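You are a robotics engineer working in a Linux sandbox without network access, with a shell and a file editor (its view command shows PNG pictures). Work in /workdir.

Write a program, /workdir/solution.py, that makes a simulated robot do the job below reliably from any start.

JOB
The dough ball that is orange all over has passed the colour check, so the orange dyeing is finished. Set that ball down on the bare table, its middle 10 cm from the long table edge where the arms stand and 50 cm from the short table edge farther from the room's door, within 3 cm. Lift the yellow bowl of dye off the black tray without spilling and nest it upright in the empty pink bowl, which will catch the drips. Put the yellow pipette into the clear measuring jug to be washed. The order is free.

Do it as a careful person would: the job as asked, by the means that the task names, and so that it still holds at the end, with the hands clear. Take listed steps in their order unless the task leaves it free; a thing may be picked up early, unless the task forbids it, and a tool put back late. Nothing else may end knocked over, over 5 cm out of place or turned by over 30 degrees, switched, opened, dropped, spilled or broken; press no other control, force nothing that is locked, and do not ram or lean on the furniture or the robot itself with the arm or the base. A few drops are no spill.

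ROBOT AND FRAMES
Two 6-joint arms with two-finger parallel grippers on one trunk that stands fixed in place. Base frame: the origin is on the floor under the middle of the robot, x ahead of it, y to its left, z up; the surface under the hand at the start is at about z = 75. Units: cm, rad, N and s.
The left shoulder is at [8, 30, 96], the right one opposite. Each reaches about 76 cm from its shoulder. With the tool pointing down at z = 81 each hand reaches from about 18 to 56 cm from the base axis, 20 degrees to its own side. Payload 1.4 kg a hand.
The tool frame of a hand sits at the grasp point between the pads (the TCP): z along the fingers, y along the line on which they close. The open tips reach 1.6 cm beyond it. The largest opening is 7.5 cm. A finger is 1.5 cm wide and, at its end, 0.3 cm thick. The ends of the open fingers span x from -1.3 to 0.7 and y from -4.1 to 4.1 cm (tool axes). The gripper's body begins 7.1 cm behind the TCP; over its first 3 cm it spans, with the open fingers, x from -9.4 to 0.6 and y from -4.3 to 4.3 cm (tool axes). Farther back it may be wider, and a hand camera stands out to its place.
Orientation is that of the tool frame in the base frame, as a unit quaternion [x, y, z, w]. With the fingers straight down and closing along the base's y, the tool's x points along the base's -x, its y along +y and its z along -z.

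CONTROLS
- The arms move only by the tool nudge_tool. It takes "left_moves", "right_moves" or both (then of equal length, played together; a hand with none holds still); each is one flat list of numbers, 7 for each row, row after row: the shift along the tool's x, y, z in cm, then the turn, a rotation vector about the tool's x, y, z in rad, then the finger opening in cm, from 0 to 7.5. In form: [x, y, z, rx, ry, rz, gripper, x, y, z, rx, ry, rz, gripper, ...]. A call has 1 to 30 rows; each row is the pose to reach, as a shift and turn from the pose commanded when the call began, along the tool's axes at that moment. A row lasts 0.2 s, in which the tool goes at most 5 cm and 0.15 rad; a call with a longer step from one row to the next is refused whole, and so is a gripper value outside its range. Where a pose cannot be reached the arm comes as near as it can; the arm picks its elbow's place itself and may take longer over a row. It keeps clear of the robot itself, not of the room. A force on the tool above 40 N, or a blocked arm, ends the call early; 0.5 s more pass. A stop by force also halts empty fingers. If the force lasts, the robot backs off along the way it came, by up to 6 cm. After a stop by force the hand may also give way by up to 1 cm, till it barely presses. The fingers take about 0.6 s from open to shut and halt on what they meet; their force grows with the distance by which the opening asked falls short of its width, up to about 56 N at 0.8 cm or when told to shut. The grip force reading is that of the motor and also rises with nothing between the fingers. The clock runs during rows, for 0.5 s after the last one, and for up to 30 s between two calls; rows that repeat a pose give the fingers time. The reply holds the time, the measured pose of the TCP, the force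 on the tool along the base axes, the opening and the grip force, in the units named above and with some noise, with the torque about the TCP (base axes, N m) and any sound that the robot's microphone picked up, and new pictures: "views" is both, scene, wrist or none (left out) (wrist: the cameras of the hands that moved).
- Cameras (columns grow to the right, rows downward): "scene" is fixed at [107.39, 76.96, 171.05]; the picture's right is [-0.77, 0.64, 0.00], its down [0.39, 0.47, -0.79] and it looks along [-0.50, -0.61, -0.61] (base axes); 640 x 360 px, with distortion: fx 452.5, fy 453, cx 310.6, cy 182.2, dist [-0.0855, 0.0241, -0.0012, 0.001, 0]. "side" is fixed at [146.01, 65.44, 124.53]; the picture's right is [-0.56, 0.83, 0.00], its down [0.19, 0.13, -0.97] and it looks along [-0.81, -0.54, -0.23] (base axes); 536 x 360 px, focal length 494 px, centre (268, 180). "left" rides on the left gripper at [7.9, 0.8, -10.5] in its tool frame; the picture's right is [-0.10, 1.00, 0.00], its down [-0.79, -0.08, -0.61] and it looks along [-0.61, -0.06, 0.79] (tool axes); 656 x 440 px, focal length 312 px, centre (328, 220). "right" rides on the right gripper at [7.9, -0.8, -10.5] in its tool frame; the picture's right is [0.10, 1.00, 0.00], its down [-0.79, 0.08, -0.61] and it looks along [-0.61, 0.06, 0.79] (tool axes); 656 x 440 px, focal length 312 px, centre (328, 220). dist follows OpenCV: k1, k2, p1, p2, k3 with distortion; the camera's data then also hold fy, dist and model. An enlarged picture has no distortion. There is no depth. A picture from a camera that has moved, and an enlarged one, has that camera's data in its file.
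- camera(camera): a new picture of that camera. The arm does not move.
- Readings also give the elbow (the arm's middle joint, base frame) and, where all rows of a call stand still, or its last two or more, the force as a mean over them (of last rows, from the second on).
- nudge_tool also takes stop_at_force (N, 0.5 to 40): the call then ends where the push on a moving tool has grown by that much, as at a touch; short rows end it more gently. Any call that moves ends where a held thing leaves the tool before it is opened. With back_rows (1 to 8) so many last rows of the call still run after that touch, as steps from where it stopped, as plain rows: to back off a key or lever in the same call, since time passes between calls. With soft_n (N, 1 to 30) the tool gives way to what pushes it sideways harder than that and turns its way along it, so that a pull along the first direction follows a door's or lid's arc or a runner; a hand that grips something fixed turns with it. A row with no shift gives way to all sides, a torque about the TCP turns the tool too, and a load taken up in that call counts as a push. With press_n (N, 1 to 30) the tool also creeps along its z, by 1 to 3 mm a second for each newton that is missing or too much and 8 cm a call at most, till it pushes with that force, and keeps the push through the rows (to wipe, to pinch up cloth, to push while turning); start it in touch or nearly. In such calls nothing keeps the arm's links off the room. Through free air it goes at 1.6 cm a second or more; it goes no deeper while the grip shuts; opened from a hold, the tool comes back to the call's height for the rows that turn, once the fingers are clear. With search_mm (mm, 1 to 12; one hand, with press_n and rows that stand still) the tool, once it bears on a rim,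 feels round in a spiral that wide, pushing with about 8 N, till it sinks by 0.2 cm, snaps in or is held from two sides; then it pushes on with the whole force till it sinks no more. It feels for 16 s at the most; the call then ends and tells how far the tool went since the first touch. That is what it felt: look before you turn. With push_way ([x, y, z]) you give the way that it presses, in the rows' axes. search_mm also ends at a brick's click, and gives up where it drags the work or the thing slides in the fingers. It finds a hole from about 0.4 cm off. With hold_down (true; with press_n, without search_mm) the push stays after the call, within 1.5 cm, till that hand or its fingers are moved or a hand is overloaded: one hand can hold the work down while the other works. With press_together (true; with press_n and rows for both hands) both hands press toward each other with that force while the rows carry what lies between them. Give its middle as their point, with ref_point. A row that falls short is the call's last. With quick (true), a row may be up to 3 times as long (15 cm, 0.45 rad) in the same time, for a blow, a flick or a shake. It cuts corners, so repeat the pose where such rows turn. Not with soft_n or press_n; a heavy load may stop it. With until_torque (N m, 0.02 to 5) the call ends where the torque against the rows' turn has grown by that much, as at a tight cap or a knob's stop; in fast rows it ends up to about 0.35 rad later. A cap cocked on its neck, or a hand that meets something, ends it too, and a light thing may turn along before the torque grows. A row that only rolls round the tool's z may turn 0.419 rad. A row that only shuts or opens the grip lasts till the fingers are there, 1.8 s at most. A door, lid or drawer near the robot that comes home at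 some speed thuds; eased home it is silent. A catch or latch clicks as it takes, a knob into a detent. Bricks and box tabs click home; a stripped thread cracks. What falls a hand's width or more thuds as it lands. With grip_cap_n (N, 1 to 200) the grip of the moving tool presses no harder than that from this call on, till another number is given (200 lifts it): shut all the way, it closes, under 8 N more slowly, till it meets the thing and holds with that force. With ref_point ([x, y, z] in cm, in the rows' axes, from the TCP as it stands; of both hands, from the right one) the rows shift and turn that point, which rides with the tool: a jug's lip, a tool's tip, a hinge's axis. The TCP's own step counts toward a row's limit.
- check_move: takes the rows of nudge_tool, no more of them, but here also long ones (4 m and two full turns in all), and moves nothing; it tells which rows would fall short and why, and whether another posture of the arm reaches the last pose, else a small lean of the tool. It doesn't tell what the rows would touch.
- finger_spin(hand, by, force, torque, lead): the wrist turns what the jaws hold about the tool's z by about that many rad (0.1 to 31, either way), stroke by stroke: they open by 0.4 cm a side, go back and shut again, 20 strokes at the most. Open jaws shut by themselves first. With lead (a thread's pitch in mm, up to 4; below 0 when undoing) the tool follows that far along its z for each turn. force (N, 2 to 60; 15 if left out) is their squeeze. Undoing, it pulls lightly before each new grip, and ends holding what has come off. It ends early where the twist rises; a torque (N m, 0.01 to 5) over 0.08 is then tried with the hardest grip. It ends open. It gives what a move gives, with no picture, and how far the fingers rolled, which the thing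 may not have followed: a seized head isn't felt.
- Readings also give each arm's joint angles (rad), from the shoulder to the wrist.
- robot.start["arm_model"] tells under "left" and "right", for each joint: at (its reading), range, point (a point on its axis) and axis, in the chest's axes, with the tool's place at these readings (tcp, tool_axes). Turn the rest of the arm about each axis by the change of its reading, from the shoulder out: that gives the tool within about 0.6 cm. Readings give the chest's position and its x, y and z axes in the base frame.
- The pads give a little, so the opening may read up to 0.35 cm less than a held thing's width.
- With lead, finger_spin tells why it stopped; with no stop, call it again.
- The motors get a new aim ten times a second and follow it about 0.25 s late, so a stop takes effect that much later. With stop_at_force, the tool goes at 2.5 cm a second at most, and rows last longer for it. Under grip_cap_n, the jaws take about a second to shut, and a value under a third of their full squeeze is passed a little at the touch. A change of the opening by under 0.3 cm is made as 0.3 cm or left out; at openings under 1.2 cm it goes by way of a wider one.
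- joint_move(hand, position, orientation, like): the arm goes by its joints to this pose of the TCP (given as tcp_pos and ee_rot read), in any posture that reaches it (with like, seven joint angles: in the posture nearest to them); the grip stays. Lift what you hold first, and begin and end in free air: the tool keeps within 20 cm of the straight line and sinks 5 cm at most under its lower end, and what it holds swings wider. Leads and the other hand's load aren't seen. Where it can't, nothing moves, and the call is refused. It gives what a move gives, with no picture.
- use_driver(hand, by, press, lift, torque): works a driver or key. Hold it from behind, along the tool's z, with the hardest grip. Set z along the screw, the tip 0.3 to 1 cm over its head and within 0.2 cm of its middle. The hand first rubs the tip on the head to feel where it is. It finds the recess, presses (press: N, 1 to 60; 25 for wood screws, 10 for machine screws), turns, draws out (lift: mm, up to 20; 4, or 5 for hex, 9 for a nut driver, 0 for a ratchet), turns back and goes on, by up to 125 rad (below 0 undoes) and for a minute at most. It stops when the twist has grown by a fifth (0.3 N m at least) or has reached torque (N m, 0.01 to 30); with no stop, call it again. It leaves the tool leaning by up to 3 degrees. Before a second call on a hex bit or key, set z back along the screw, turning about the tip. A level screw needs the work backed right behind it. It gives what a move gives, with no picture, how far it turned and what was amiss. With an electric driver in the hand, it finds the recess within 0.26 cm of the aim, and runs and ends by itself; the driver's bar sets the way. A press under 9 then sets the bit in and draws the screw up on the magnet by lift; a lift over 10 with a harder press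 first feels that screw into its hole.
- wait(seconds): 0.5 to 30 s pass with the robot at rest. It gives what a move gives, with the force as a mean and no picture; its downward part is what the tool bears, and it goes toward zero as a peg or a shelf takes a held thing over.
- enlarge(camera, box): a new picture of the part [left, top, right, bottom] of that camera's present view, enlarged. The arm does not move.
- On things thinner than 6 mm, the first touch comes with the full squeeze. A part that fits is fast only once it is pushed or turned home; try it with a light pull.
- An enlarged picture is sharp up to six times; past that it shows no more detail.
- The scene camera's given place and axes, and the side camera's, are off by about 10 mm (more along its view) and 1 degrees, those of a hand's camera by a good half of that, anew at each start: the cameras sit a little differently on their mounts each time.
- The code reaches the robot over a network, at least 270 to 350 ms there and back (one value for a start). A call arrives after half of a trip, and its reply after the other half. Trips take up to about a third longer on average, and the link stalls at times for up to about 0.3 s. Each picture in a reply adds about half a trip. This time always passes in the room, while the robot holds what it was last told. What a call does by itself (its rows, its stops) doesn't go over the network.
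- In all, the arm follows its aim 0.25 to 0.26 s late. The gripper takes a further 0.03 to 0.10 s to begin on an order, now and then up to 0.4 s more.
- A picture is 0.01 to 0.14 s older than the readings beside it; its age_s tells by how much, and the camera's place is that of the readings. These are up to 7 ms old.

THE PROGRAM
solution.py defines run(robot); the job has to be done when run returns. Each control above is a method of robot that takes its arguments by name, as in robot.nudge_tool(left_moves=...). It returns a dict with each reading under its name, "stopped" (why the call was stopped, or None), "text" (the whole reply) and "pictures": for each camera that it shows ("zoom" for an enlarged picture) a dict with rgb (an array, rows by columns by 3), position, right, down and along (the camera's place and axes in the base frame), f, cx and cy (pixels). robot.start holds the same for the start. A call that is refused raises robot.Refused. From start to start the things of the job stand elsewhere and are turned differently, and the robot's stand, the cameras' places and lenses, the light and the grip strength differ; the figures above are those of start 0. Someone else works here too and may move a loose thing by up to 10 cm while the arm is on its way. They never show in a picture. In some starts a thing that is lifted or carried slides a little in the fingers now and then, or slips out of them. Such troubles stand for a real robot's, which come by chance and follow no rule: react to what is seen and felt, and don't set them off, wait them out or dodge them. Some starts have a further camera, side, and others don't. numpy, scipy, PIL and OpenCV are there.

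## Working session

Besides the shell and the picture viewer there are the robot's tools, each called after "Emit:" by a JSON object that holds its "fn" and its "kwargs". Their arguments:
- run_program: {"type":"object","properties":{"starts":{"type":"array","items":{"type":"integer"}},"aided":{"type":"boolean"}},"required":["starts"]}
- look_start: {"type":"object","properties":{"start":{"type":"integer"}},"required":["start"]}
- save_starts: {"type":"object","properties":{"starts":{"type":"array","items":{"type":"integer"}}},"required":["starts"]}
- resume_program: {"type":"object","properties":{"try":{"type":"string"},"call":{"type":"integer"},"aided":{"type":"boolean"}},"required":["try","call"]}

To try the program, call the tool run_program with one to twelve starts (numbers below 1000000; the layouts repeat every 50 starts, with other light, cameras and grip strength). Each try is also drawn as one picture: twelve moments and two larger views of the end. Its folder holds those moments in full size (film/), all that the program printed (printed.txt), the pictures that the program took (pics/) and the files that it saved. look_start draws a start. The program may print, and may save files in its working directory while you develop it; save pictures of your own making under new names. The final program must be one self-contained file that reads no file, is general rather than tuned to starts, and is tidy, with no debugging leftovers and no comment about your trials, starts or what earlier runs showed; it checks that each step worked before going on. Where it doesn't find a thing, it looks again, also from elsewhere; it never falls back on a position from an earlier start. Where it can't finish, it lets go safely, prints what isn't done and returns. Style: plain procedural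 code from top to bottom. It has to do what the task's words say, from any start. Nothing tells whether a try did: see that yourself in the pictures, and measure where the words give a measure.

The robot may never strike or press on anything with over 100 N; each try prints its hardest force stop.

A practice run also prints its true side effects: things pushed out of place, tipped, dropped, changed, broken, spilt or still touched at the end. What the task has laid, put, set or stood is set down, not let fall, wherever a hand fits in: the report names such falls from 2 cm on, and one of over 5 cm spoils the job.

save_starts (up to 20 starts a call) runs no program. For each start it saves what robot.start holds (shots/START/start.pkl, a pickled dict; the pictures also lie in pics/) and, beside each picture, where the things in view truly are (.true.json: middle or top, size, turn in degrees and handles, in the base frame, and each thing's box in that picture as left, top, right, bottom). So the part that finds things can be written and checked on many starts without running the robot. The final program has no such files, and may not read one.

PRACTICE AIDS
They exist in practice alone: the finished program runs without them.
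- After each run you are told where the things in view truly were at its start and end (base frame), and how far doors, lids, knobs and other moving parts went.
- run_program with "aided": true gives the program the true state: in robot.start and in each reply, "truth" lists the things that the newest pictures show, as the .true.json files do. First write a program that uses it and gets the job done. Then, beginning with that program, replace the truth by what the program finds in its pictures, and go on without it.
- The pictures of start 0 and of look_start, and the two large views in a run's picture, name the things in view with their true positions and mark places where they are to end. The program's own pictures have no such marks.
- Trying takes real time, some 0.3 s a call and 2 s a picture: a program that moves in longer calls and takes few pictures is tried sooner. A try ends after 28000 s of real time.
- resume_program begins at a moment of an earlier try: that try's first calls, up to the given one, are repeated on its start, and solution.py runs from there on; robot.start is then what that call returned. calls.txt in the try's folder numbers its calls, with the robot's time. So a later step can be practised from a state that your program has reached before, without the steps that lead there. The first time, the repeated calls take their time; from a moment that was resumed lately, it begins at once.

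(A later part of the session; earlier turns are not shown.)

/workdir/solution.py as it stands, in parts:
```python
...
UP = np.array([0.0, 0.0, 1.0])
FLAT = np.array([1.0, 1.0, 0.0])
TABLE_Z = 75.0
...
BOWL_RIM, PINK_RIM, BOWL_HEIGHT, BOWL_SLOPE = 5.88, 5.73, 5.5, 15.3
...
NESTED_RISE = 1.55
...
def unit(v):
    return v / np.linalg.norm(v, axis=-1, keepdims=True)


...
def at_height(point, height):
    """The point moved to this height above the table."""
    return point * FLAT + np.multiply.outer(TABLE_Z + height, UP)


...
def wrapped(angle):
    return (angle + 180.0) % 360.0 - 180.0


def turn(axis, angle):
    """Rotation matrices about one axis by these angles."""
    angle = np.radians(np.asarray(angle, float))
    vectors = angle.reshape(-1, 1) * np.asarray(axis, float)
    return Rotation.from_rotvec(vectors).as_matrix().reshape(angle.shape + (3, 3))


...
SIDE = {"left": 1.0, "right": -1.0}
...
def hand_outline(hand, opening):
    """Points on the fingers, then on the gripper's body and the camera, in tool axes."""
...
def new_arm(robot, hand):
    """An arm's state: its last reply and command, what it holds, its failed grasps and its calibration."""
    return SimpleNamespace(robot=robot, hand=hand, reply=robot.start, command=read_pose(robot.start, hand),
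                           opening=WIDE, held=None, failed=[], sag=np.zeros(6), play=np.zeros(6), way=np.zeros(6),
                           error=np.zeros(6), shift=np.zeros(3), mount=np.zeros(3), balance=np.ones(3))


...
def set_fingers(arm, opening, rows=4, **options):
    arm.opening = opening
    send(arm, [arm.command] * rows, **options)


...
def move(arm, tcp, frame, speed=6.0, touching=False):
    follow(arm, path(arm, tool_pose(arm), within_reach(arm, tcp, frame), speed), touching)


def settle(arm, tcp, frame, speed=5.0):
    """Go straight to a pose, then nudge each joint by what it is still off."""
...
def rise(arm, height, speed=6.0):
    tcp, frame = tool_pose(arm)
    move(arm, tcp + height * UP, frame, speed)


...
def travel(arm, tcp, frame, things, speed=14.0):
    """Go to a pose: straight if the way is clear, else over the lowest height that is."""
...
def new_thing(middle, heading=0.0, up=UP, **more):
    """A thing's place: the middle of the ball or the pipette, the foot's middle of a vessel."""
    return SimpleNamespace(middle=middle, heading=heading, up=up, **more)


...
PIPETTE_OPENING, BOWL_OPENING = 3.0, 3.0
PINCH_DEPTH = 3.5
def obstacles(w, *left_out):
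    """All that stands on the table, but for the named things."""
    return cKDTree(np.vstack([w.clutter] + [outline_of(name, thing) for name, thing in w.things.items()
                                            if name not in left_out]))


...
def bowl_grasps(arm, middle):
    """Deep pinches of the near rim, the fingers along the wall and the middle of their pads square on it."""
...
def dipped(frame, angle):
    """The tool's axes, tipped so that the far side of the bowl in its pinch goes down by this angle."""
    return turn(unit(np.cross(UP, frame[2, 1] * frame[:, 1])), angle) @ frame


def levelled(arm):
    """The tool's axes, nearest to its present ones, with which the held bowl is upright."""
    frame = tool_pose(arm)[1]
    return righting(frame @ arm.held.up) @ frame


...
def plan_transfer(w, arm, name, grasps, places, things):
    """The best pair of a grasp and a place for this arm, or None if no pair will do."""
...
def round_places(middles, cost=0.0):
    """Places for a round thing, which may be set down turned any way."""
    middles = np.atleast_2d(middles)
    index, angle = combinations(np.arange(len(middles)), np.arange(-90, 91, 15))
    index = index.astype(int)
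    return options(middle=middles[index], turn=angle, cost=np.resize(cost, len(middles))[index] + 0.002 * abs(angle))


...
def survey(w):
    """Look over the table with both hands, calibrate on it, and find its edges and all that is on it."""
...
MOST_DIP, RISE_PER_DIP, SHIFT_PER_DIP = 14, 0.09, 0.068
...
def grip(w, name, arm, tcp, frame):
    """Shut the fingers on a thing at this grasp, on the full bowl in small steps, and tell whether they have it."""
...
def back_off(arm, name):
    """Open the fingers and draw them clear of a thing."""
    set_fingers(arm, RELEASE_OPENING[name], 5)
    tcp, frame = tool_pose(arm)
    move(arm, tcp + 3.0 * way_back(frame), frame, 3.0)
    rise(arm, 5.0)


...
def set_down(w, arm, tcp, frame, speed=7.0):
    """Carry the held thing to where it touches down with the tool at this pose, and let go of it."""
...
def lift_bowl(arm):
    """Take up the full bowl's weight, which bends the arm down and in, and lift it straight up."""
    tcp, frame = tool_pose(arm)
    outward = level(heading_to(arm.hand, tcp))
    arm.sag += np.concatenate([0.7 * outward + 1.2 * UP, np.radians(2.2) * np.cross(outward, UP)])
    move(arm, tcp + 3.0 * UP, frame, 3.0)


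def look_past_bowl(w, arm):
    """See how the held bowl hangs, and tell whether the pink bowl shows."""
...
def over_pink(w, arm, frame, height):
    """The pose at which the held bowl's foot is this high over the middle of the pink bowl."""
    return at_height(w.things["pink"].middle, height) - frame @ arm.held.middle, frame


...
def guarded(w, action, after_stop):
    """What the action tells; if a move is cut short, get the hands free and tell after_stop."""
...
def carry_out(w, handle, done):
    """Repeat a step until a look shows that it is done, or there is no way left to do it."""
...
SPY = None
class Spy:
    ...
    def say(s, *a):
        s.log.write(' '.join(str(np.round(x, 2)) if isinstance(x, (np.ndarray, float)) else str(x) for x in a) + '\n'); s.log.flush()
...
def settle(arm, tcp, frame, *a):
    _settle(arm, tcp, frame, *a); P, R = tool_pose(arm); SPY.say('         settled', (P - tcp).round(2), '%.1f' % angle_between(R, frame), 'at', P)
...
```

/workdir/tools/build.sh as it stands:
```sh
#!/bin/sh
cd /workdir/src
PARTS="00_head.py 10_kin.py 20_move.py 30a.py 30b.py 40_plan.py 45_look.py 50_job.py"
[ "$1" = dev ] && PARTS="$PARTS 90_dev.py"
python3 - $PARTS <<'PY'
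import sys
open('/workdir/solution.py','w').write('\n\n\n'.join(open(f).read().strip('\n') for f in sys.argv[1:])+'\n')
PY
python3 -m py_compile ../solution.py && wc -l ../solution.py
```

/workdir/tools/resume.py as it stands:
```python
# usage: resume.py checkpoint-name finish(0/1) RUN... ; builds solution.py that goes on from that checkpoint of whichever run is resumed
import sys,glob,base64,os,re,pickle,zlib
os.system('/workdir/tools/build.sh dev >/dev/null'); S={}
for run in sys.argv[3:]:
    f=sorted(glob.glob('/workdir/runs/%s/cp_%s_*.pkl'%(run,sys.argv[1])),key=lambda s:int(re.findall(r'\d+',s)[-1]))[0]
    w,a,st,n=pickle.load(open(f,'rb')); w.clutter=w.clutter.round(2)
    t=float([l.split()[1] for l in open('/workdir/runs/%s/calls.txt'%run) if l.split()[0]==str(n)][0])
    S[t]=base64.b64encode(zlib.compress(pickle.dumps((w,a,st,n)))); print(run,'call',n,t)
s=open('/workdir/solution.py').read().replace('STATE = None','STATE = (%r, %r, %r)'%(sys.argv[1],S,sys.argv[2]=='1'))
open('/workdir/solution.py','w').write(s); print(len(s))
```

```bash
cd /workdir && python3 tools/bowl.py 028 029 030 031 | sed 's/|tr[^|]*//g' | cut -c1-260; ls runs/027_start28 runs/021_start28; for r in 017_start34 018_start34 019_start38 020_start32 021_start28 022_start38 023_start32 024_start34 025_start22 026_start11 027_start28; do echo $r $(head -c 300 runs/$r/printed.txt | tr '\n' ' '); done
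```

```text
028_18 Y(0.6 y-7 z78.0) |G0.53 Y(0.1 z78.5 t7) |lift t39 r-42 Y(0.7 z79.8 t6) |dn Y(0.1 z82.1 t1) |mv Y(0.1 z80.4) |f0.56 |f1.29 |mv Y(0.5 z80.5 t3) P(0.5 z77.9 t2) |mv Y(0.8 z80.7 t6) P(0.9 z78.0 t5) |mv Y(0.8 z82.7 t8) P(0.9 z80.0 t7) |up Y(1.1 z86.3 t11) P(
028_21 |G0.47 Y(0.3 z78.1 t1) |lift t30 r-43 Y(0.6 z80.1 t2) |dn Y(0.3 z82.4 t1) |mv Y(0.1 z80.6 t1) |f0.51 |f1.33 Y(0.4 y-4 z80.3 t4) P(0.4 z77.8) |mv Y(0.7 z80.4 t5) P(0.7 z77.8 t2) |mv Y(0.6 z81.0 t6) P(0.7 z78.4 t4) |mv Y(0.7 z83.2 t8) P(0.8 z80.6 t6) |up 
028_22 |G0.6 Y(0.3 z78.3 t3) |lift t44 r-48 Y(0.9 z79.4 t3) |dn Y(0.3 z82.5 t1) |mv Y(0.1 z80.5 t1) |f0.55 |f1.27 |mv Y(0.8 z80.6 t3) P(0.8 z77.9 t2) |mv Y(0.7 z80.8 t6) P(0.8 z78.1 t5) |mv Y(0.6 z83.0 t8) P(0.8 z80.2 t7) |up Y(1.1 z86.7 t10) P(1.2 z84.0 t9) Y
028_25 |G0.49 |lift t41 r-33 Y(0.7 z79.5 t2) |dn Y(0.2 z82.4) |mv Y(0.1 z80.7) |f0.59 Y(0.1 z80.3 t5) P(0.4 z77.7) |f1.29 Y(0.5 z80.3 t5) P(0.4 z77.8 t1) |mv Y(0.7 z80.3 t7) P(0.7 z77.9 t3) |mv Y(0.4 z80.5 t10) P(0.4 z78.1 t7) |mv Y(1.1 z81.8 t17) P(1.3 z79.5 
028_29 Y(0.4 z78.0) Y(0.4 y+5 z78.0) |G0.68 |lift t17 r-51 Y(0.2 z80.7 t1) |dn Y(0.1 z82.4 t1) |mv Y(0.1 z80.9 t1) |f0.72 |f1.36 Y(0.9 y-11 z80.5 t2) P(0.9 y-10 z77.7) |mv Y(0.5 y-5 z80.5 t5) P(0.5 z77.9 t3) |mv Y(0.3 z80.8 t10) P(0.4 z78.2 t8) |mv Y(- y-38 z8
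028_32 Y(0.3 z78.0) |G0.51 Y(0.3 y+4 z78.1 t2) |lift t16 r-54 Y(0.5 z80.7 t2) |dn Y(0.8 z82.6 t4) |mv Y(0.0 z80.7 t3) |f0.54 |f1.16 Y(0.6 y-8 z80.5 t5) P(0.7 y-7 z77.8) |mv Y(0.7 z80.7 t10) P(0.9 z78.0 t4) |mv Y(0.6 y-6 z80.8 t12) P(0.4 y-5 z78.0 t4) |mv Y(0.8
028_33 |G0.59 |lift t39 r-42 Y(0.6 z79.8 t2) |dn Y(0.1 z82.6 t1) |mv Y(0.1 z80.6 t1) |f0.62 |f1.34 Y(0.4 z80.4 t2) |mv Y(0.8 z80.5 t4) P(0.9 z77.9 t3) |mv Y(0.6 z80.7 t8) P(0.9 z78.1 t6) |mv Y(0.8 z82.8 t11) P(0.9 z80.1 t9) |up Y(1.0 z86.5 t12) P(1.1 z83.9 t11
028_34 |G0.5 |lift t43 r-42 Y(0.8 z79.2 t2) |dn Y(0.2 z82.4 t1) |mv Y(0.3 z80.4 t1) P(0.4 z77.7) |f0.56 |f1.26 |mv Y(0.8 z80.4 t5) P(0.9 z77.8 t2) |mv Y(0.8 z80.2 t8) P(0.9 y+5 z78.0 t5) |mv Y(0.6 z79.3) P(0.4 z77.7) |up
028_35 |G0.4 |lift t34 r-59 Y(0.6 z79.9 t1) |dn Y(0.5 z82.4 t1) |mv Y(0.1 z80.6 t1) |f0.44 |f1.28 |mv Y(0.8 y-5 z80.7 t7) P(0.9 y-4 z78.0 t4) |mv Y(0.8 z80.9 t11) P(1.0 z78.2 t8) |mv Y(0.8 z80.7 t18) P(0.7 y+5 z78.6 t17) |up Y(- z79.3) P(2.8 z77.7)
028_38 |G0.48 |lift t32 r-59 Y(0.8 z80.1 t1) |dn Y(0.7 z82.2 t1) |mv Y(0.3 z80.7 t1) |f0.48 |f1.28 |mv Y(0.9 y-5 z80.7 t5) P(1.0 y-4 z77.9 t3) |mv Y(0.5 z81.1 t9) P(0.9 z78.2 t9) |mv Y(0.8 z83.1 t13) P(1.1 z80.1 t13) |up Y(1.0 y-4 z79.3) P(1.2 y+11 z77.7)
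028_6 |G0.58 |lift t41 r-44 Y(1.0 z79.3 t3) |dn Y(0.4 z82.6 t1) |mv Y(0.1 z80.6 t1) |f0.64 |f1.34 Y(0.3 z80.4 t1) |mv Y(0.7 z80.4 t2) P(0.9 z77.8 t2) |mv Y(0.7 z80.7 t6) P(0.8 z78.1 t5) |mv Y(0.7 z82.8 t9) P(0.8 z80.2 t8) |up Y(1.2 z86.4 t11) P(1.3 z83.8 t10) 
028_7 |G0.58 |lift t43 r-46 Y(0.9 z79.4 t2) |dn Y(0.1 z82.2 t1) |mv Y(0.2 z80.6) |f0.63 P(0.3 z77.7) |f1.33 Y(0.4 z80.4 t1) P(0.5 z77.8 t1) |mv Y(0.8 z80.5 t3) P(0.8 z77.9 t2) |mv Y(0.7 z80.7 t6) P(0.9 z78.1 t5) |mv Y(0.9 z82.7 t8) P(0.9 z80.0 t7) |up Y(1.1 z8
029_33 Y(0.4 z81.2 t14) Y(0.9 z79.3) P(0.9 z77.7)
030_6 Y(0.4 z81.2 t14) Y(0.6 z79.3) P(0.4 z77.7)
031_29 Y(0.5 z81.4 t13) Y(0.1 z81.1 t16) Y(1.0 y+6 z79.6) P(0.8 y+4 z77.7)
runs/021_start28:
calls.txt
film
film.png
printed.txt
solution.py

runs/027_start28:
calls.txt
film
film.png
printed.txt
solution.py
017_start34 348.1 [68.11, 18.6, 80.86] 0.38 57.2 ([70.9, 14.0, 78.1], 0) None 351.2 [67.61, 18.76, 82.89] 0.38 56.7 ([70.2, 14.2, 79.8], 3) None 358.0 [55.65, 30.62, 89.27] 0.2 57.4 ([59.0, 25.8, 84.2], 5) None 361.3 [50.71, 35.64, 89.65] 0.2 56.7 ([54.1, 30.7, 84.7], 4) None
018_start34 348.1 [68.07, 18.61, 80.86] 0.42 18.6 ([70.9, 14.0, 78.1], 0) None 351.2 [67.61, 18.76, 82.88] 0.42 18.4 ([70.2, 14.2, 79.8], 4) None 358.0 [55.69, 30.65, 89.25] 0.4 17.2 ([58.5, 26.0, 86.0], 4) None 361.3 [50.74, 35.62, 89.57] 0.4 16.5 ([53.6, 30.8, 86.4], 3) None
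019_start38 365.8 [62.21, 13.0, 79.3] 0.46 16.8 ([65.9, 9.2, 78.0], 0) None 368.9 [61.63, 13.32, 81.38] 0.47 16.6 ([65.1, 9.5, 79.7], 4) None 373.0 [60.15, 15.39, 86.89] 0.0 1.6 ([64.6, 10.1, 78.0], 0) stopped in row 15 (left hand): the held thing left the tool; the commanded pose is now the measured one 376.2
020_start32 263.1 [57.16, 13.14, 79.9] 0.48 19.2 ([61.0, 9.2, 78.0], 0) None 266.4 [57.63, 13.1, 83.14] 0.0 15.1 ([61.2, 8.9, 78.0], 0) stopped in row 11 (left hand): the held thing left the tool; the commanded pose is now the measured one 273.3 [45.86, 24.93, 90.16] 0.0 15.3 ([61.2, 8.9, 78.0], 0) None 276.5 [
021_start28 325.1 [61.82, 12.14, 80.58] 0.48 17.6 ([65.9, 8.9, 78.1], 1) None 328.2 [62.58, 12.01, 84.51] 0.0 36.6 ([66.3, 8.2, 78.0], 0) stopped in row 10 (left hand): the held thing left the tool; the commanded pose is now the measured one 335.0 [50.45, 23.81, 90.95] 0.0 35.6 ([66.3, 8.2, 78.0], 0) None 338.2
022_start38 360.2 [62.12, 12.87, 77.89] 2.29 0.1 ([66.0, 9.0, 78.0], 0) None 361.4 [62.25, 12.79, 77.94] 1.89 0.0 ([66.0, 9.0, 78.0], 0) None 362.7 [62.41, 12.82, 77.97] 1.29 0.6 ([65.8, 9.1, 78.0], 0) None 363.8 [62.38, 12.8, 77.99] 0.98 0.0 ([65.7, 9.1, 78.0], 0) None 366.4 [62.47, 12.83, 78.01] 0.51 50.8 ([6
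023_start32 258.0 [57.25, 13.01, 78.68] 2.31 0.0 ([61.0, 9.0, 78.0], 0) None 259.0 [57.28, 12.97, 78.56] 1.7 0.0 ([61.0, 9.1, 78.0], 0) None 260.6 [57.31, 12.95, 78.56] 1.39 0.0 ([61.0, 9.2, 78.0], 0) None 261.6 [57.41, 12.92, 78.57] 0.99 0.1 ([61.0, 9.3, 78.0], 0) None 264.2 [57.44, 12.84, 78.58] 0.48 58.2 ([6
024_start34 342.5 [67.92, 18.47, 79.41] 2.2 0.0 ([71.0, 14.0, 78.0], 0) None 343.8 [68.03, 18.44, 79.35] 1.9 0.5 ([70.9, 14.1, 78.0], 0) None 345.0 [68.18, 18.41, 79.47] 1.5 0.1 ([70.8, 14.1, 78.0], 0) None 346.1 [68.18, 18.39, 79.51] 1.1 0.1 ([70.8, 14.1, 78.0], 0) None 348.6 [68.26, 18.4, 79.53] 0.5 56.9 ([70
025_start22 314.6 [67.78, 13.07, 79.58] 2.16 0.4 ([71.0, 9.0, 78.0], 0) None 316.1 [67.89, 13.01, 79.53] 1.77 0.2 ([70.8, 9.1, 78.0], 0) None 317.2 [67.93, 13.01, 79.56] 1.36 0.2 ([70.7, 9.1, 78.0], 0) None 318.8 [67.97, 13.03, 79.57] 0.92 0.1 ([70.5, 9.1, 78.0], 0) None 321.4 [67.91, 13.09, 79.49] 0.46 51.1 ([
026_start11 299.4 [56.61, 7.23, 80.47] 2.1 0.0 ([61.0, 4.0, 78.0], 0) None 300.4 [56.63, 7.19, 80.48] 1.81 0.1 ([61.0, 4.0, 78.0], 0) None 301.6 [56.69, 7.21, 80.49] 1.41 0.1 ([61.0, 4.0, 78.0], 0) None 302.6 [56.72, 7.15, 80.47] 1.01 0.1 ([61.0, 4.0, 78.0], 0) None 305.2 [56.68, 7.16, 80.45] 0.42 51.0 ([61.3,
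027_start28 318.2 [61.76, 11.93, 79.08] 2.11 0.0 ([66.0, 9.0, 78.0], 0) None 319.2 [61.93, 11.89, 79.08] 1.7 0.0 ([66.0, 9.0, 78.0], 0) None 320.2 [61.93, 11.86, 79.09] 1.29 0.1 ([66.0, 9.0, 78.0], 0) None 321.8 [62.09, 11.76, 79.11] 0.99 0.0 ([66.0, 9.0, 78.0], 0) None 324.8 [61.9, 11.84, 79.05] 0.44 56.5 ([65
```

View /workdir/runs/032_start68/film/11_475s.png

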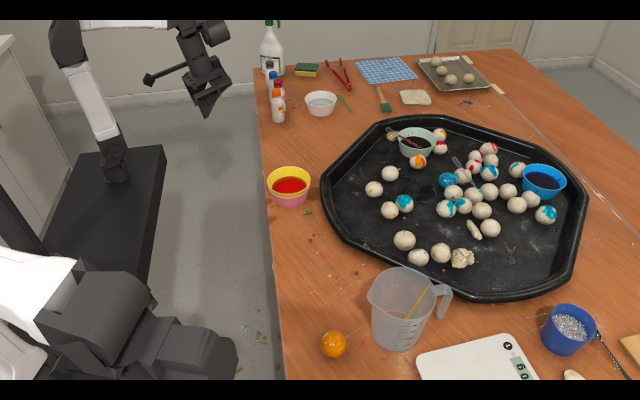

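```bash
cd /workdir && python3 - <<'E'
from PIL import Image
a=Image.open('runs/032_start68/film/11_475s.png').crop((240,130,420,250)).resize((900,600),Image.LANCZOS)
f=Image.open('runs/032_start68/film.png'); print(f.size)
W,H=f.size
a.save('out/a.png')
E
python3 tools/ends.py 2>&1 | tail -1; cat tools/ends.py; ls runs/032_start68/pics | tail -8
```

```text
(1280, 1000)
ValueError: cannot write empty image
import sys,glob
from PIL import Image, ImageDraw
rs=sys.argv[1:]; C=4
W=Image.new('RGB',(400*C,260*((len(rs)+C-1)//C)))
for i,r in enumerate(rs):
    f=sorted(glob.glob(f'/workdir/runs/{r}/film/*'))[-1]
    im=Image.open(f).crop((120,180,460,400)).resize((400,260),Image.LANCZOS); ImageDraw.Draw(im).text((3,3),r,fill='yellow')
    W.paste(im,(400*(i%C),260*(i//C)))
W.save('/workdir/out/a.png')
192_left.json
192_left.png
196_right.json
196_right.png
198_right.json
198_right.png
201_left.json
201_left.png
```

View /workdir/runs/032_start68/film.png

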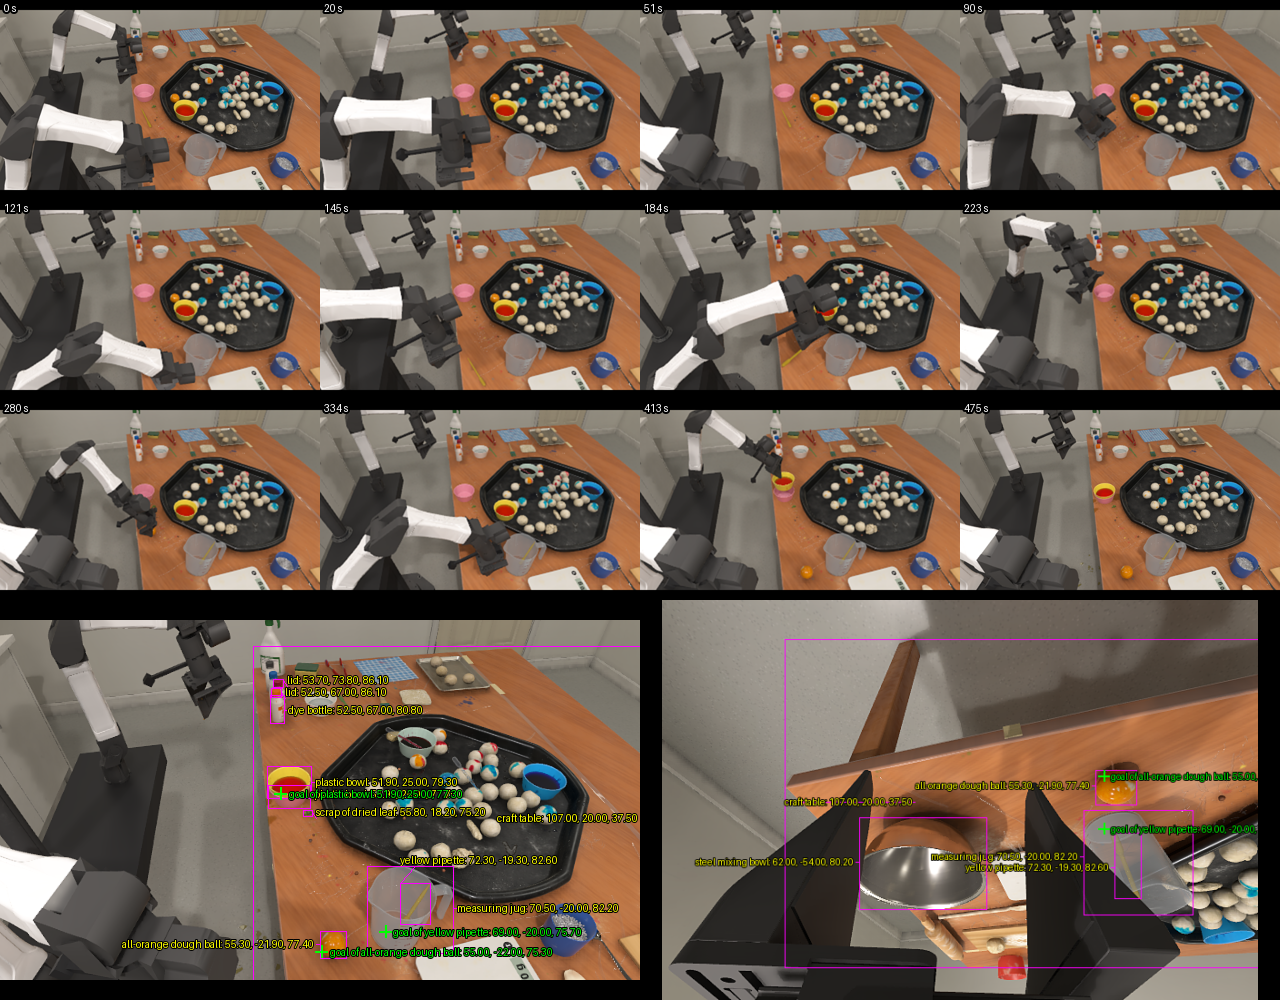

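```bash
cd /workdir && cat > tools/exp.sh <<'E'
#!/bin/sh
# usage: exp.sh snippet.py checkpoint RUN... ; resume build with an override snippet appended
S=$1; C=$2; shift; shift
python3 /workdir/tools/resume.py $C 0 "$@"
cat $S >> /workdir/solution.py
E
chmod +x tools/exp.sh; mkdir -p exps
cat > exps/a.py <<'E'

def seat(w, arm, upright, shift=0.068, margin=0.3):
    inward = unit(upright[2, 1] * upright[:, 1] * FLAT)
    for dip in range(MOST_DIP + 1):
        tcp, frame = over_pink(w, arm, dipped(upright, dip), NESTED_RISE + RISE_PER_DIP * dip)
        tcp -= shift * dip * inward
        lack = TABLE_Z + BOWL_HEIGHT + margin - (tcp + hand_outline(arm.hand, arm.held.gap)[:6] @ frame.T)[:, 2].min()
        if lack <= 0:
            break
    SPY.say('   dip', dip, 'lack', float(lack))
    move(arm, tcp + max(lack, 0.0) * UP, frame, 2.0, touching=True)
    arm.held, arm.sag = None, np.zeros(6)
    return tcp + max(lack, 0.0) * UP, frame, inward

def let_bowl_in(w, arm, upright):
    tcp, frame, inward = seat(w, arm, upright)
    set_fingers(arm, 0.0, 4, grip_cap_n=4.0)
    set_fingers(arm, 0.0, 4, grip_cap_n=1.0)
    for k in range(3):
        set_fingers(arm, 0.0, 10)
E
tools/exp.sh exps/a.py let_bowl_in 032_start68 032_start75 032_start79
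```

```text
032_start68 call 144 417.1
032_start75 call 123 358.0
032_start79 call 101 290.9
333197
```

Emit:
{"fn": "resume_program", "kwargs": {"try": "032_start68", "call": 144, "aided": true}}

```text
start 68: the program ran to its end; ended at 438 s after 7 calls; force stops 0; side effects: yellow bowl is still touched; picture: runs/033_start68/film.png
truly, at the start (base frame, cm): all-orange dough ball middle [68.0, 20.0, 77.7], turned 90.0 degrees; craft table middle [107.0, 20.0, 37.5], turned 90.0 degrees; plastic bowl middle [71.0, 9.0, 78.0], turned 90.0 degrees; plastic bowl middle [51.8, 26.4, 77.7], turned 83.0 degrees; yellow pipette middle [50.5, 10.7, 75.5], turned -77.0 degrees; measuring jug middle [70.5, -20.0, 82.2], turned 0.0 degrees; scrap of dried leaf middle [55.8, 18.2, 75.2], turned 90.0 degrees; dark dried chickpea middle [56.3, 9.8, 75.3], turned 90.0 degrees; dark dried chickpea middle [55.1, 7.9, 75.4], turned 90.0 degrees; yellow pipette bulb middle [52.1, 5.5, 75.7], slid to -0.0 (shut 0.0, open 0.6); steel mixing bowl middle [62.0, -54.0, 80.2], turned 90.0 degrees; dark dried chickpea middle [64.4, -4.1, 75.4], turned 90.0 degrees; orange-dotted dough ball middle [75.5, 22.0, 77.4], turned 90.0 degrees; dye bottle middle [52.5, 67.0, 80.8], turned 98.0 degrees; orange-flecked dough ball middle [77.5, 13.2, 77.4], turned 90.0 degrees; split dough ball middle [82.1, 28.1, 77.4], turned 90.0 degrees
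truly, at the end (base frame, cm): all-orange dough ball middle [55.3, -21.9, 77.4], turned 60.0 degrees; craft table middle [107.0, 20.0, 37.5], turned 90.0 degrees; plastic bowl middle [51.8, 26.4, 80.9], turned 85.0 degrees; plastic bowl middle [51.8, 26.4, 77.7], turned 83.0 degrees; yellow pipette middle [72.3, -19.3, 82.6], turned -169.0 degrees; measuring jug middle [70.5, -20.0, 82.2], turned 0.0 degrees; scrap of dried leaf middle [55.8, 18.2, 75.2], turned 90.0 degrees; dark dried chickpea middle [56.3, 9.8, 75.3], turned 90.0 degrees; dark dried chickpea middle [55.1, 7.9, 75.4], turned 90.0 degrees; orange-dotted dough ball middle [75.5, 22.0, 77.4], turned 90.0 degrees; split dough ball middle [82.1, 28.1, 77.4], turned 90.0 degrees; orange-flecked dough ball middle [77.5, 13.2, 77.4], turned 90.0 degrees; blue-patched dough ball middle [82.2, 14.9, 77.5], turned 90.0 degrees; dye bottle middle [52.5, 67.0, 80.8], turned 98.0 degrees; lid middle [52.5, 67.0, 86.1], turned 98.0 degrees; dark dried chickpea middle [64.4, -4.1, 75.4], turned 90.0 degrees
truly, parts that move: yellow pipette bulb slides from 0 (shut) to 6 (open) mm: -0 at the start, -0 to -0 on the way, -0 at the end; kitchen scale tare button slides from 0 (shut) to 2 (open) mm: -0 at the start, -0 to -0 on the way, -0 at the end
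```

```bash
cd /workdir && cut -c1-170 runs/033_start68/log.txt | tail -16
```

```text
      TRUE all-orange dough ball [ 55.3 -21.9  77.4] 60.0 
      TRUE yellow [51.7 26.4 82.4] 86.0 
      TRUE pink [51.8 26.4 77.7] 83.0 
      TRUE yellow pipette [ 72.3 -19.3  82.6] -169.0 73
      TRUE measuring jug [ 70.5 -20.   82.2] 0.0 
   PLAN_BOWL resumed
   dip 14 lack -0.06
145 424.0 l <lambda>>let_bowl_in>seat>move 30 [50.2 30.8 82.2] D32.2 t39 r-21 F [-2  0 -2] gap 0.53 54.6  
      TRUE yellow [51.8 26.4 81.1] 85.0 14
146 425.5 l <lambda>>let_bowl_in>seat>move 3 [50.1 30.7 82.1] D32.2 t39 r-21 F [-3  1 -2] gap 0.53 55.2  
         miss [-0.  -0.1  0.2] 0.5 sag [ 1.1 -0.2  1.5]
147 427.1 l <lambda>>let_bowl_in>set_fingers 4 [50.1 30.8 82.1] D32.3 t39 r-21 F [-3  1 -2] gap 0.59 8.5  
148 428.8 l <lambda>>let_bowl_in>set_fingers 4 [50.2 30.7 82.2] D32.3 t39 r-21 F [ 0  1 -2] gap 0.59 5.4  
149 431.7 l <lambda>>let_bowl_in>set_fingers 10 [50.2 30.8 82.1] D32.3 t39 r-21 F [-1  0  0] gap 0.62 5.3  
150 434.8 l <lambda>>let_bowl_in>set_fingers 10 [50.2 30.9 82.1] D32.3 t39 r-21 F [0 0 0] gap 0.62 5.6  
151 437.8 l <lambda>>let_bowl_in>set_fingers 10 [50.2 30.8 82.2] D32.3 t39 r-21 F [ 2 -1  0] gap 0.62 5.0  
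```

```bash
cd /workdir && sed -n '1,/^    return tcp + max/p' exps/a.py > exps/seat.py && cat exps/seat.py > exps/b.py && cat >> exps/b.py <<'E'

def let_bowl_in(w, arm, upright):
    tcp, frame, inward = seat(w, arm, upright)
    set_fingers(arm, 0.0, 4, grip_cap_n=4.0)
    set_fingers(arm, 5.0, 5)
    arm.robot.wait(seconds=1.0)
E
tools/exp.sh exps/b.py let_bowl_in 032_start68 032_start75 032_start79
```

```text
032_start68 call 144 417.1
032_start75 call 123 358.0
032_start79 call 101 290.9
333197
```

Emit:
{"fn": "resume_program", "kwargs": {"try": "032_start68", "call": 144, "aided": true}}

```text
start 68: the program ran to its end; ended at 431 s after 5 calls; force stops 0; side effects: none; picture: runs/034_start68/film.png
truly, at the start (base frame, cm): all-orange dough ball middle [68.0, 20.0, 77.7], turned 90.0 degrees; craft table middle [107.0, 20.0, 37.5], turned 90.0 degrees; plastic bowl middle [71.0, 9.0, 78.0], turned 90.0 degrees; plastic bowl middle [51.8, 26.4, 77.7], turned 83.0 degrees; yellow pipette middle [50.5, 10.7, 75.5], turned -77.0 degrees; measuring jug middle [70.5, -20.0, 82.2], turned 0.0 degrees; scrap of dried leaf middle [55.8, 18.2, 75.2], turned 90.0 degrees; dark dried chickpea middle [56.3, 9.8, 75.3], turned 90.0 degrees; dark dried chickpea middle [55.1, 7.9, 75.4], turned 90.0 degrees; yellow pipette bulb middle [52.1, 5.5, 75.7], slid to -0.0 (shut 0.0, open 0.6); steel mixing bowl middle [62.0, -54.0, 80.2], turned 90.0 degrees; dark dried chickpea middle [64.4, -4.1, 75.4], turned 90.0 degrees; orange-dotted dough ball middle [75.5, 22.0, 77.4], turned 90.0 degrees; dye bottle middle [52.5, 67.0, 80.8], turned 98.0 degrees; orange-flecked dough ball middle [77.5, 13.2, 77.4], turned 90.0 degrees; split dough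 ball middle [82.1, 28.1, 77.4], turned 90.0 degrees
truly, at the end (base frame, cm): all-orange dough ball middle [55.3, -21.9, 77.4], turned 60.0 degrees; craft table middle [107.0, 20.0, 37.5], turned 90.0 degrees; plastic bowl middle [52.1, 24.6, 79.3], turned 82.0 degrees; plastic bowl middle [52.1, 24.6, 77.7], turned 82.0 degrees; yellow pipette middle [72.3, -19.3, 82.6], turned -169.0 degrees; measuring jug middle [70.5, -20.0, 82.2], turned 0.0 degrees; scrap of dried leaf middle [55.8, 18.2, 75.2], turned 90.0 degrees; orange-dotted dough ball middle [75.5, 22.0, 77.4], turned 90.0 degrees; split dough ball middle [82.1, 28.1, 77.4], turned 90.0 degrees; orange-flecked dough ball middle [77.5, 13.2, 77.4], turned 90.0 degrees; blue-patched dough ball middle [82.2, 14.9, 77.5], turned 90.0 degrees; lid middle [52.5, 67.0, 86.1], turned 98.0 degrees; dye bottle middle [52.5, 67.0, 80.8], turned 98.0 degrees; dark dried chickpea middle [64.4, -4.1, 75.4], turned 90.0 degrees; steel mixing bowl middle [62.0, -54.0, 80.2], turned 90.0 degrees; dented dough ball middle [78.0, 2.1, 77.6], turned 90.0 degrees
truly, parts that move: yellow pipette bulb slides from 0 (shut) to 6 (open) mm: -0 at the start, -0 to -0 on the way, -0 at the end
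```

Emit:
{"fn": "resume_program", "kwargs": {"try": "032_start75", "call": 123, "aided": true}}

```text
start 75: the program ran to its end; ended at 372 s after 5 calls; force stops 0; side effects: none; picture: runs/035_start75/film.png
truly, at the start (base frame, cm): all-orange dough ball middle [68.0, 25.0, 77.7], turned 90.0 degrees; craft table middle [107.0, 25.0, 37.5], turned 90.0 degrees; plastic bowl middle [71.0, 14.0, 78.0], turned 90.0 degrees; plastic bowl middle [50.3, 34.5, 77.7], turned 113.0 degrees; yellow pipette middle [48.9, 3.2, 75.5], turned 134.0 degrees; measuring jug middle [70.5, -15.0, 82.2], turned 0.0 degrees; scrap of dried leaf middle [55.8, 23.2, 75.2], turned 90.0 degrees; dark dried chickpea middle [55.1, 12.9, 75.4], turned 90.0 degrees; yellow pipette bulb middle [44.9, 6.8, 75.7], slid to -0.0 (shut 0.0, open 0.6); steel mixing bowl middle [62.0, -49.0, 80.2], turned 90.0 degrees; orange-dotted dough ball middle [75.5, 27.0, 77.4], turned 90.0 degrees; dark dried chickpea middle [64.4, 0.9, 75.4], turned 90.0 degrees; orange-flecked dough ball middle [77.5, 18.2, 77.4], turned 90.0 degrees; split dough ball middle [82.1, 33.1, 77.4], turned 90.0 degrees; kitchen scale middle [82.0, -29.5, 75.9], turned 94.0 degrees
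truly, at the end (base frame, cm): all-orange dough ball middle [55.4, -16.6, 77.4], turned 45.0 degrees; craft table middle [107.0, 25.0, 37.5], turned 90.0 degrees; plastic bowl middle [50.4, 34.5, 79.3], turned 91.0 degrees; plastic bowl middle [50.4, 34.5, 77.7], turned 111.0 degrees; yellow pipette middle [72.2, -14.3, 82.6], turned -169.0 degrees; measuring jug middle [70.5, -15.0, 82.2], turned 0.0 degrees; scrap of dried leaf middle [55.8, 23.2, 75.2], turned 90.0 degrees; dark dried chickpea middle [55.1, 12.9, 75.4], turned 90.0 degrees; orange-dotted dough ball middle [75.5, 27.0, 77.4], turned 90.0 degrees; split dough ball middle [82.1, 33.1, 77.4], turned 90.0 degrees; orange-flecked dough ball middle [77.5, 18.2, 77.4], turned 90.0 degrees; steel mixing bowl middle [62.0, -49.0, 80.2], turned 90.0 degrees; blue-patched dough ball middle [82.2, 19.9, 77.5], turned 90.0 degrees; dark dried chickpea middle [64.4, 0.9, 75.4], turned 90.0 degrees; dented dough ball middle [78.0, 7.1, 77.6], turned 90.0 degrees
truly, parts that move: yellow pipette bulb slides from 0 (shut) to 6 (open) mm: -0 at the start, -0 to -0 on the way, -0 at the end; kitchen scale tare button slides from 0 (shut) to 2 (open) mm: -0 at the start, -0 to -0 on the way, -0 at the end
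```

```bash
cd /workdir && for r in runs/034* runs/035*; do sed -n '/PLAN_BOWL/,$p' $r/log.txt | cut -c1-150 | grep -v miss; done
```

```text
   PLAN_BOWL resumed
   dip 14 lack -0.06
145 424.0 l <lambda>>let_bowl_in>seat>move 30 [50.1 30.7 82.2] D32.2 t39 r-21 F [-4  0 -2] gap 0.53 54.6  
      TRUE yellow [51.8 26.4 81.1] 85.0 14
146 425.5 l <lambda>>let_bowl_in>seat>move 3 [50.1 30.7 82.1] D32.2 t39 r-21 F [-3  2 -1] gap 0.53 55.2  
147 427.1 l <lambda>>let_bowl_in>set_fingers 4 [50.1 30.7 82.2] D32.3 t39 r-21 F [-4  1 -2] gap 0.59 8.5  
148 429.2 l <lambda>>let_bowl_in>set_fingers 5 [50.8 30.8 82.6] D32.4 t40 r-21 F [-1  0 -1] gap 4.99 0.1  
      TRUE yellow [52.1 24.6 79.3] 82.0 
      TRUE pink [52.1 24.6 77.7] 82.0 
149 431.0 wait None <lambda>>let_bowl_in
   PLAN_BOWL resumed
   dip 14 lack -0.17
124 364.8 l <lambda>>let_bowl_in>seat>move 30 [48.2 38.6 83. ] D30.9 t39 r-22 F [-4  1  0] gap 0.49 52.6  
      TRUE yellow [50.2 34.5 81.1] 88.0 14
125 366.4 l <lambda>>let_bowl_in>seat>move 4 [48.2 38.6 83. ] D30.9 t39 r-22 F [-3  0 -2] gap 0.49 52.9  
126 368.1 l <lambda>>let_bowl_in>set_fingers 4 [48.2 38.6 83. ] D30.9 t39 r-22 F [-2  1  0] gap 0.57 7.2  
127 370.1 l <lambda>>let_bowl_in>set_fingers 5 [48.8 38.7 83.5] D31.1 t41 r-22 F [-1  1  0] gap 4.97 0.0  
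      TRUE yellow [50.4 34.5 79.3] 91.0 
128 371.9 wait None <lambda>>let_bowl_in
```

```bash
cd /workdir && cat > exps/multi.py <<'E'

TRIALS = 6
def truth_pair():
    out = {}
    for t in SPY.last.get('truth', []):
        if t['name'] == 'plastic bowl' and t['centre'][1] < 55: out['Y' if t['size'][0] > 11.75 else 'P'] = (np.array(t['centre'], float), t['yaw'], t.get('tilt', 0))
    return out
_note = Spy.note
def note(s, r):
    s.last = r; _note(s, r)
Spy.note = note
def seat(w, arm, upright, most=14, shift=0.068, margin=0.3):
    inward = unit(upright[2, 1] * upright[:, 1] * FLAT)
    for dip in range(most + 1):
        tcp, frame = over_pink(w, arm, dipped(upright, dip), NESTED_RISE + RISE_PER_DIP * dip)
        tcp -= shift * dip * inward
        lack = TABLE_Z + BOWL_HEIGHT + margin - (tcp + hand_outline(arm.hand, arm.held.gap)[:6] @ frame.T)[:, 2].min()
        if lack <= 0:
            break
    move(arm, tcp + max(lack, 0.0) * UP, frame, 2.0, touching=True)
    arm.held, arm.sag = None, np.zeros(6)
    w.things["yellow"] = new_thing(at_height(w.things["pink"].middle, NESTED_RISE))
    return dip, lack, inward
def let_bowl_in(w, arm, upright):
    T0 = truth_pair()
    dip, lack, inward = SEAT(w, arm, upright)
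    T1 = truth_pair()
    RELEASE(w, arm)
    back_off(arm, "yellow")
    T2 = truth_pair()
    side = np.cross(UP, inward); ax = lambda v: '%.1f %.1f' % (v @ inward, v @ side)
    try: SPY.say('TRIAL dip %d lack %.1f' % (dip, lack), 'off', ax(T1['Y'][0] - T1['P'][0]), 'z %.1f t %d Pt %d' % (T1['Y'][0][2], T1['Y'][2], T1['P'][2]), 'pre', ax(T1['P'][0] - T0['P'][0]), 'shift', ax(T2['P'][0] - T1['P'][0]), 'yaw %.0f' % wrapped(T2['P'][1] - T0['P'][1]), 'end %.1f %d' % (T2['Y'][0][2], T2['Y'][2]))
    except KeyError: SPY.say('TRIAL unseen')
def unnest(w, home):
    global PINCH_DEPTH
    arm = w.arms[0]; keep, PINCH_DEPTH = PINCH_DEPTH, 1.35
    g = bowl_grasps(arm, at_height(w.things['yellow'].middle, NESTED_RISE)); PINCH_DEPTH = keep
    plan = plan_transfer(w, arm, 'yellow', g, round_places(home), obstacles(w, 'yellow', 'pink'))
    arm.opening = BOWL_OPENING
    travel(arm, plan.tcp + 4 * UP, plan.frame, obstacles(w)); settle(arm, plan.tcp, plan.frame, 3.0)
    if not grip(w, 'yellow', arm, plan.tcp, plan.frame): return False
    lift_bowl(arm); rise(arm, 4.0, 3.0); look_past_bowl(w, arm)
    frame = turn(UP, plan.turn) @ levelled(arm)
    set_down(w, arm, home - frame @ arm.held.middle, frame, 6.0)
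    return True
def _run(robot):
    w = SimpleNamespace(robot=robot, arms=[new_arm(robot, hand) for hand in SIDE], things={}, table=None, clutter=None, ball_set_down=False, bowl_dropped=False)
    survey(w)
    carry_out(w, handle_ball, ball_done)
    home = w.things['yellow'].middle.copy()
    for k in range(TRIALS):
        if not carry_out(w, handle_bowl, bowl_done) or w.bowl_dropped or k == TRIALS - 1: break
        if not guarded(w, lambda w: unnest(w, home), False): break
    SPY.say('TRIAL dropped' if w.bowl_dropped else 'TRIAL fin')
E
cat > exps/vA.py <<'E'
SEAT = seat
def RELEASE(w, arm):
    set_fingers(arm, 0.0, 4, grip_cap_n=4.0)
    for opening in (1.3, 2.0): set_fingers(arm, opening, 2)
E
cat > exps/vB.py <<'E'
SEAT = seat
def RELEASE(w, arm):
    set_fingers(arm, 0.0, 4, grip_cap_n=4.0)
    set_fingers(arm, 4.0, 4)
E
cat > tools/multi.sh <<'E'
#!/bin/sh
/workdir/tools/build.sh dev >/dev/null; cat /workdir/exps/multi.py /workdir/exps/v$1.py >> /workdir/solution.py; python3 -m py_compile /workdir/solution.py
E
chmod +x tools/multi.sh; tools/multi.sh B
```

```text
(no output)
```

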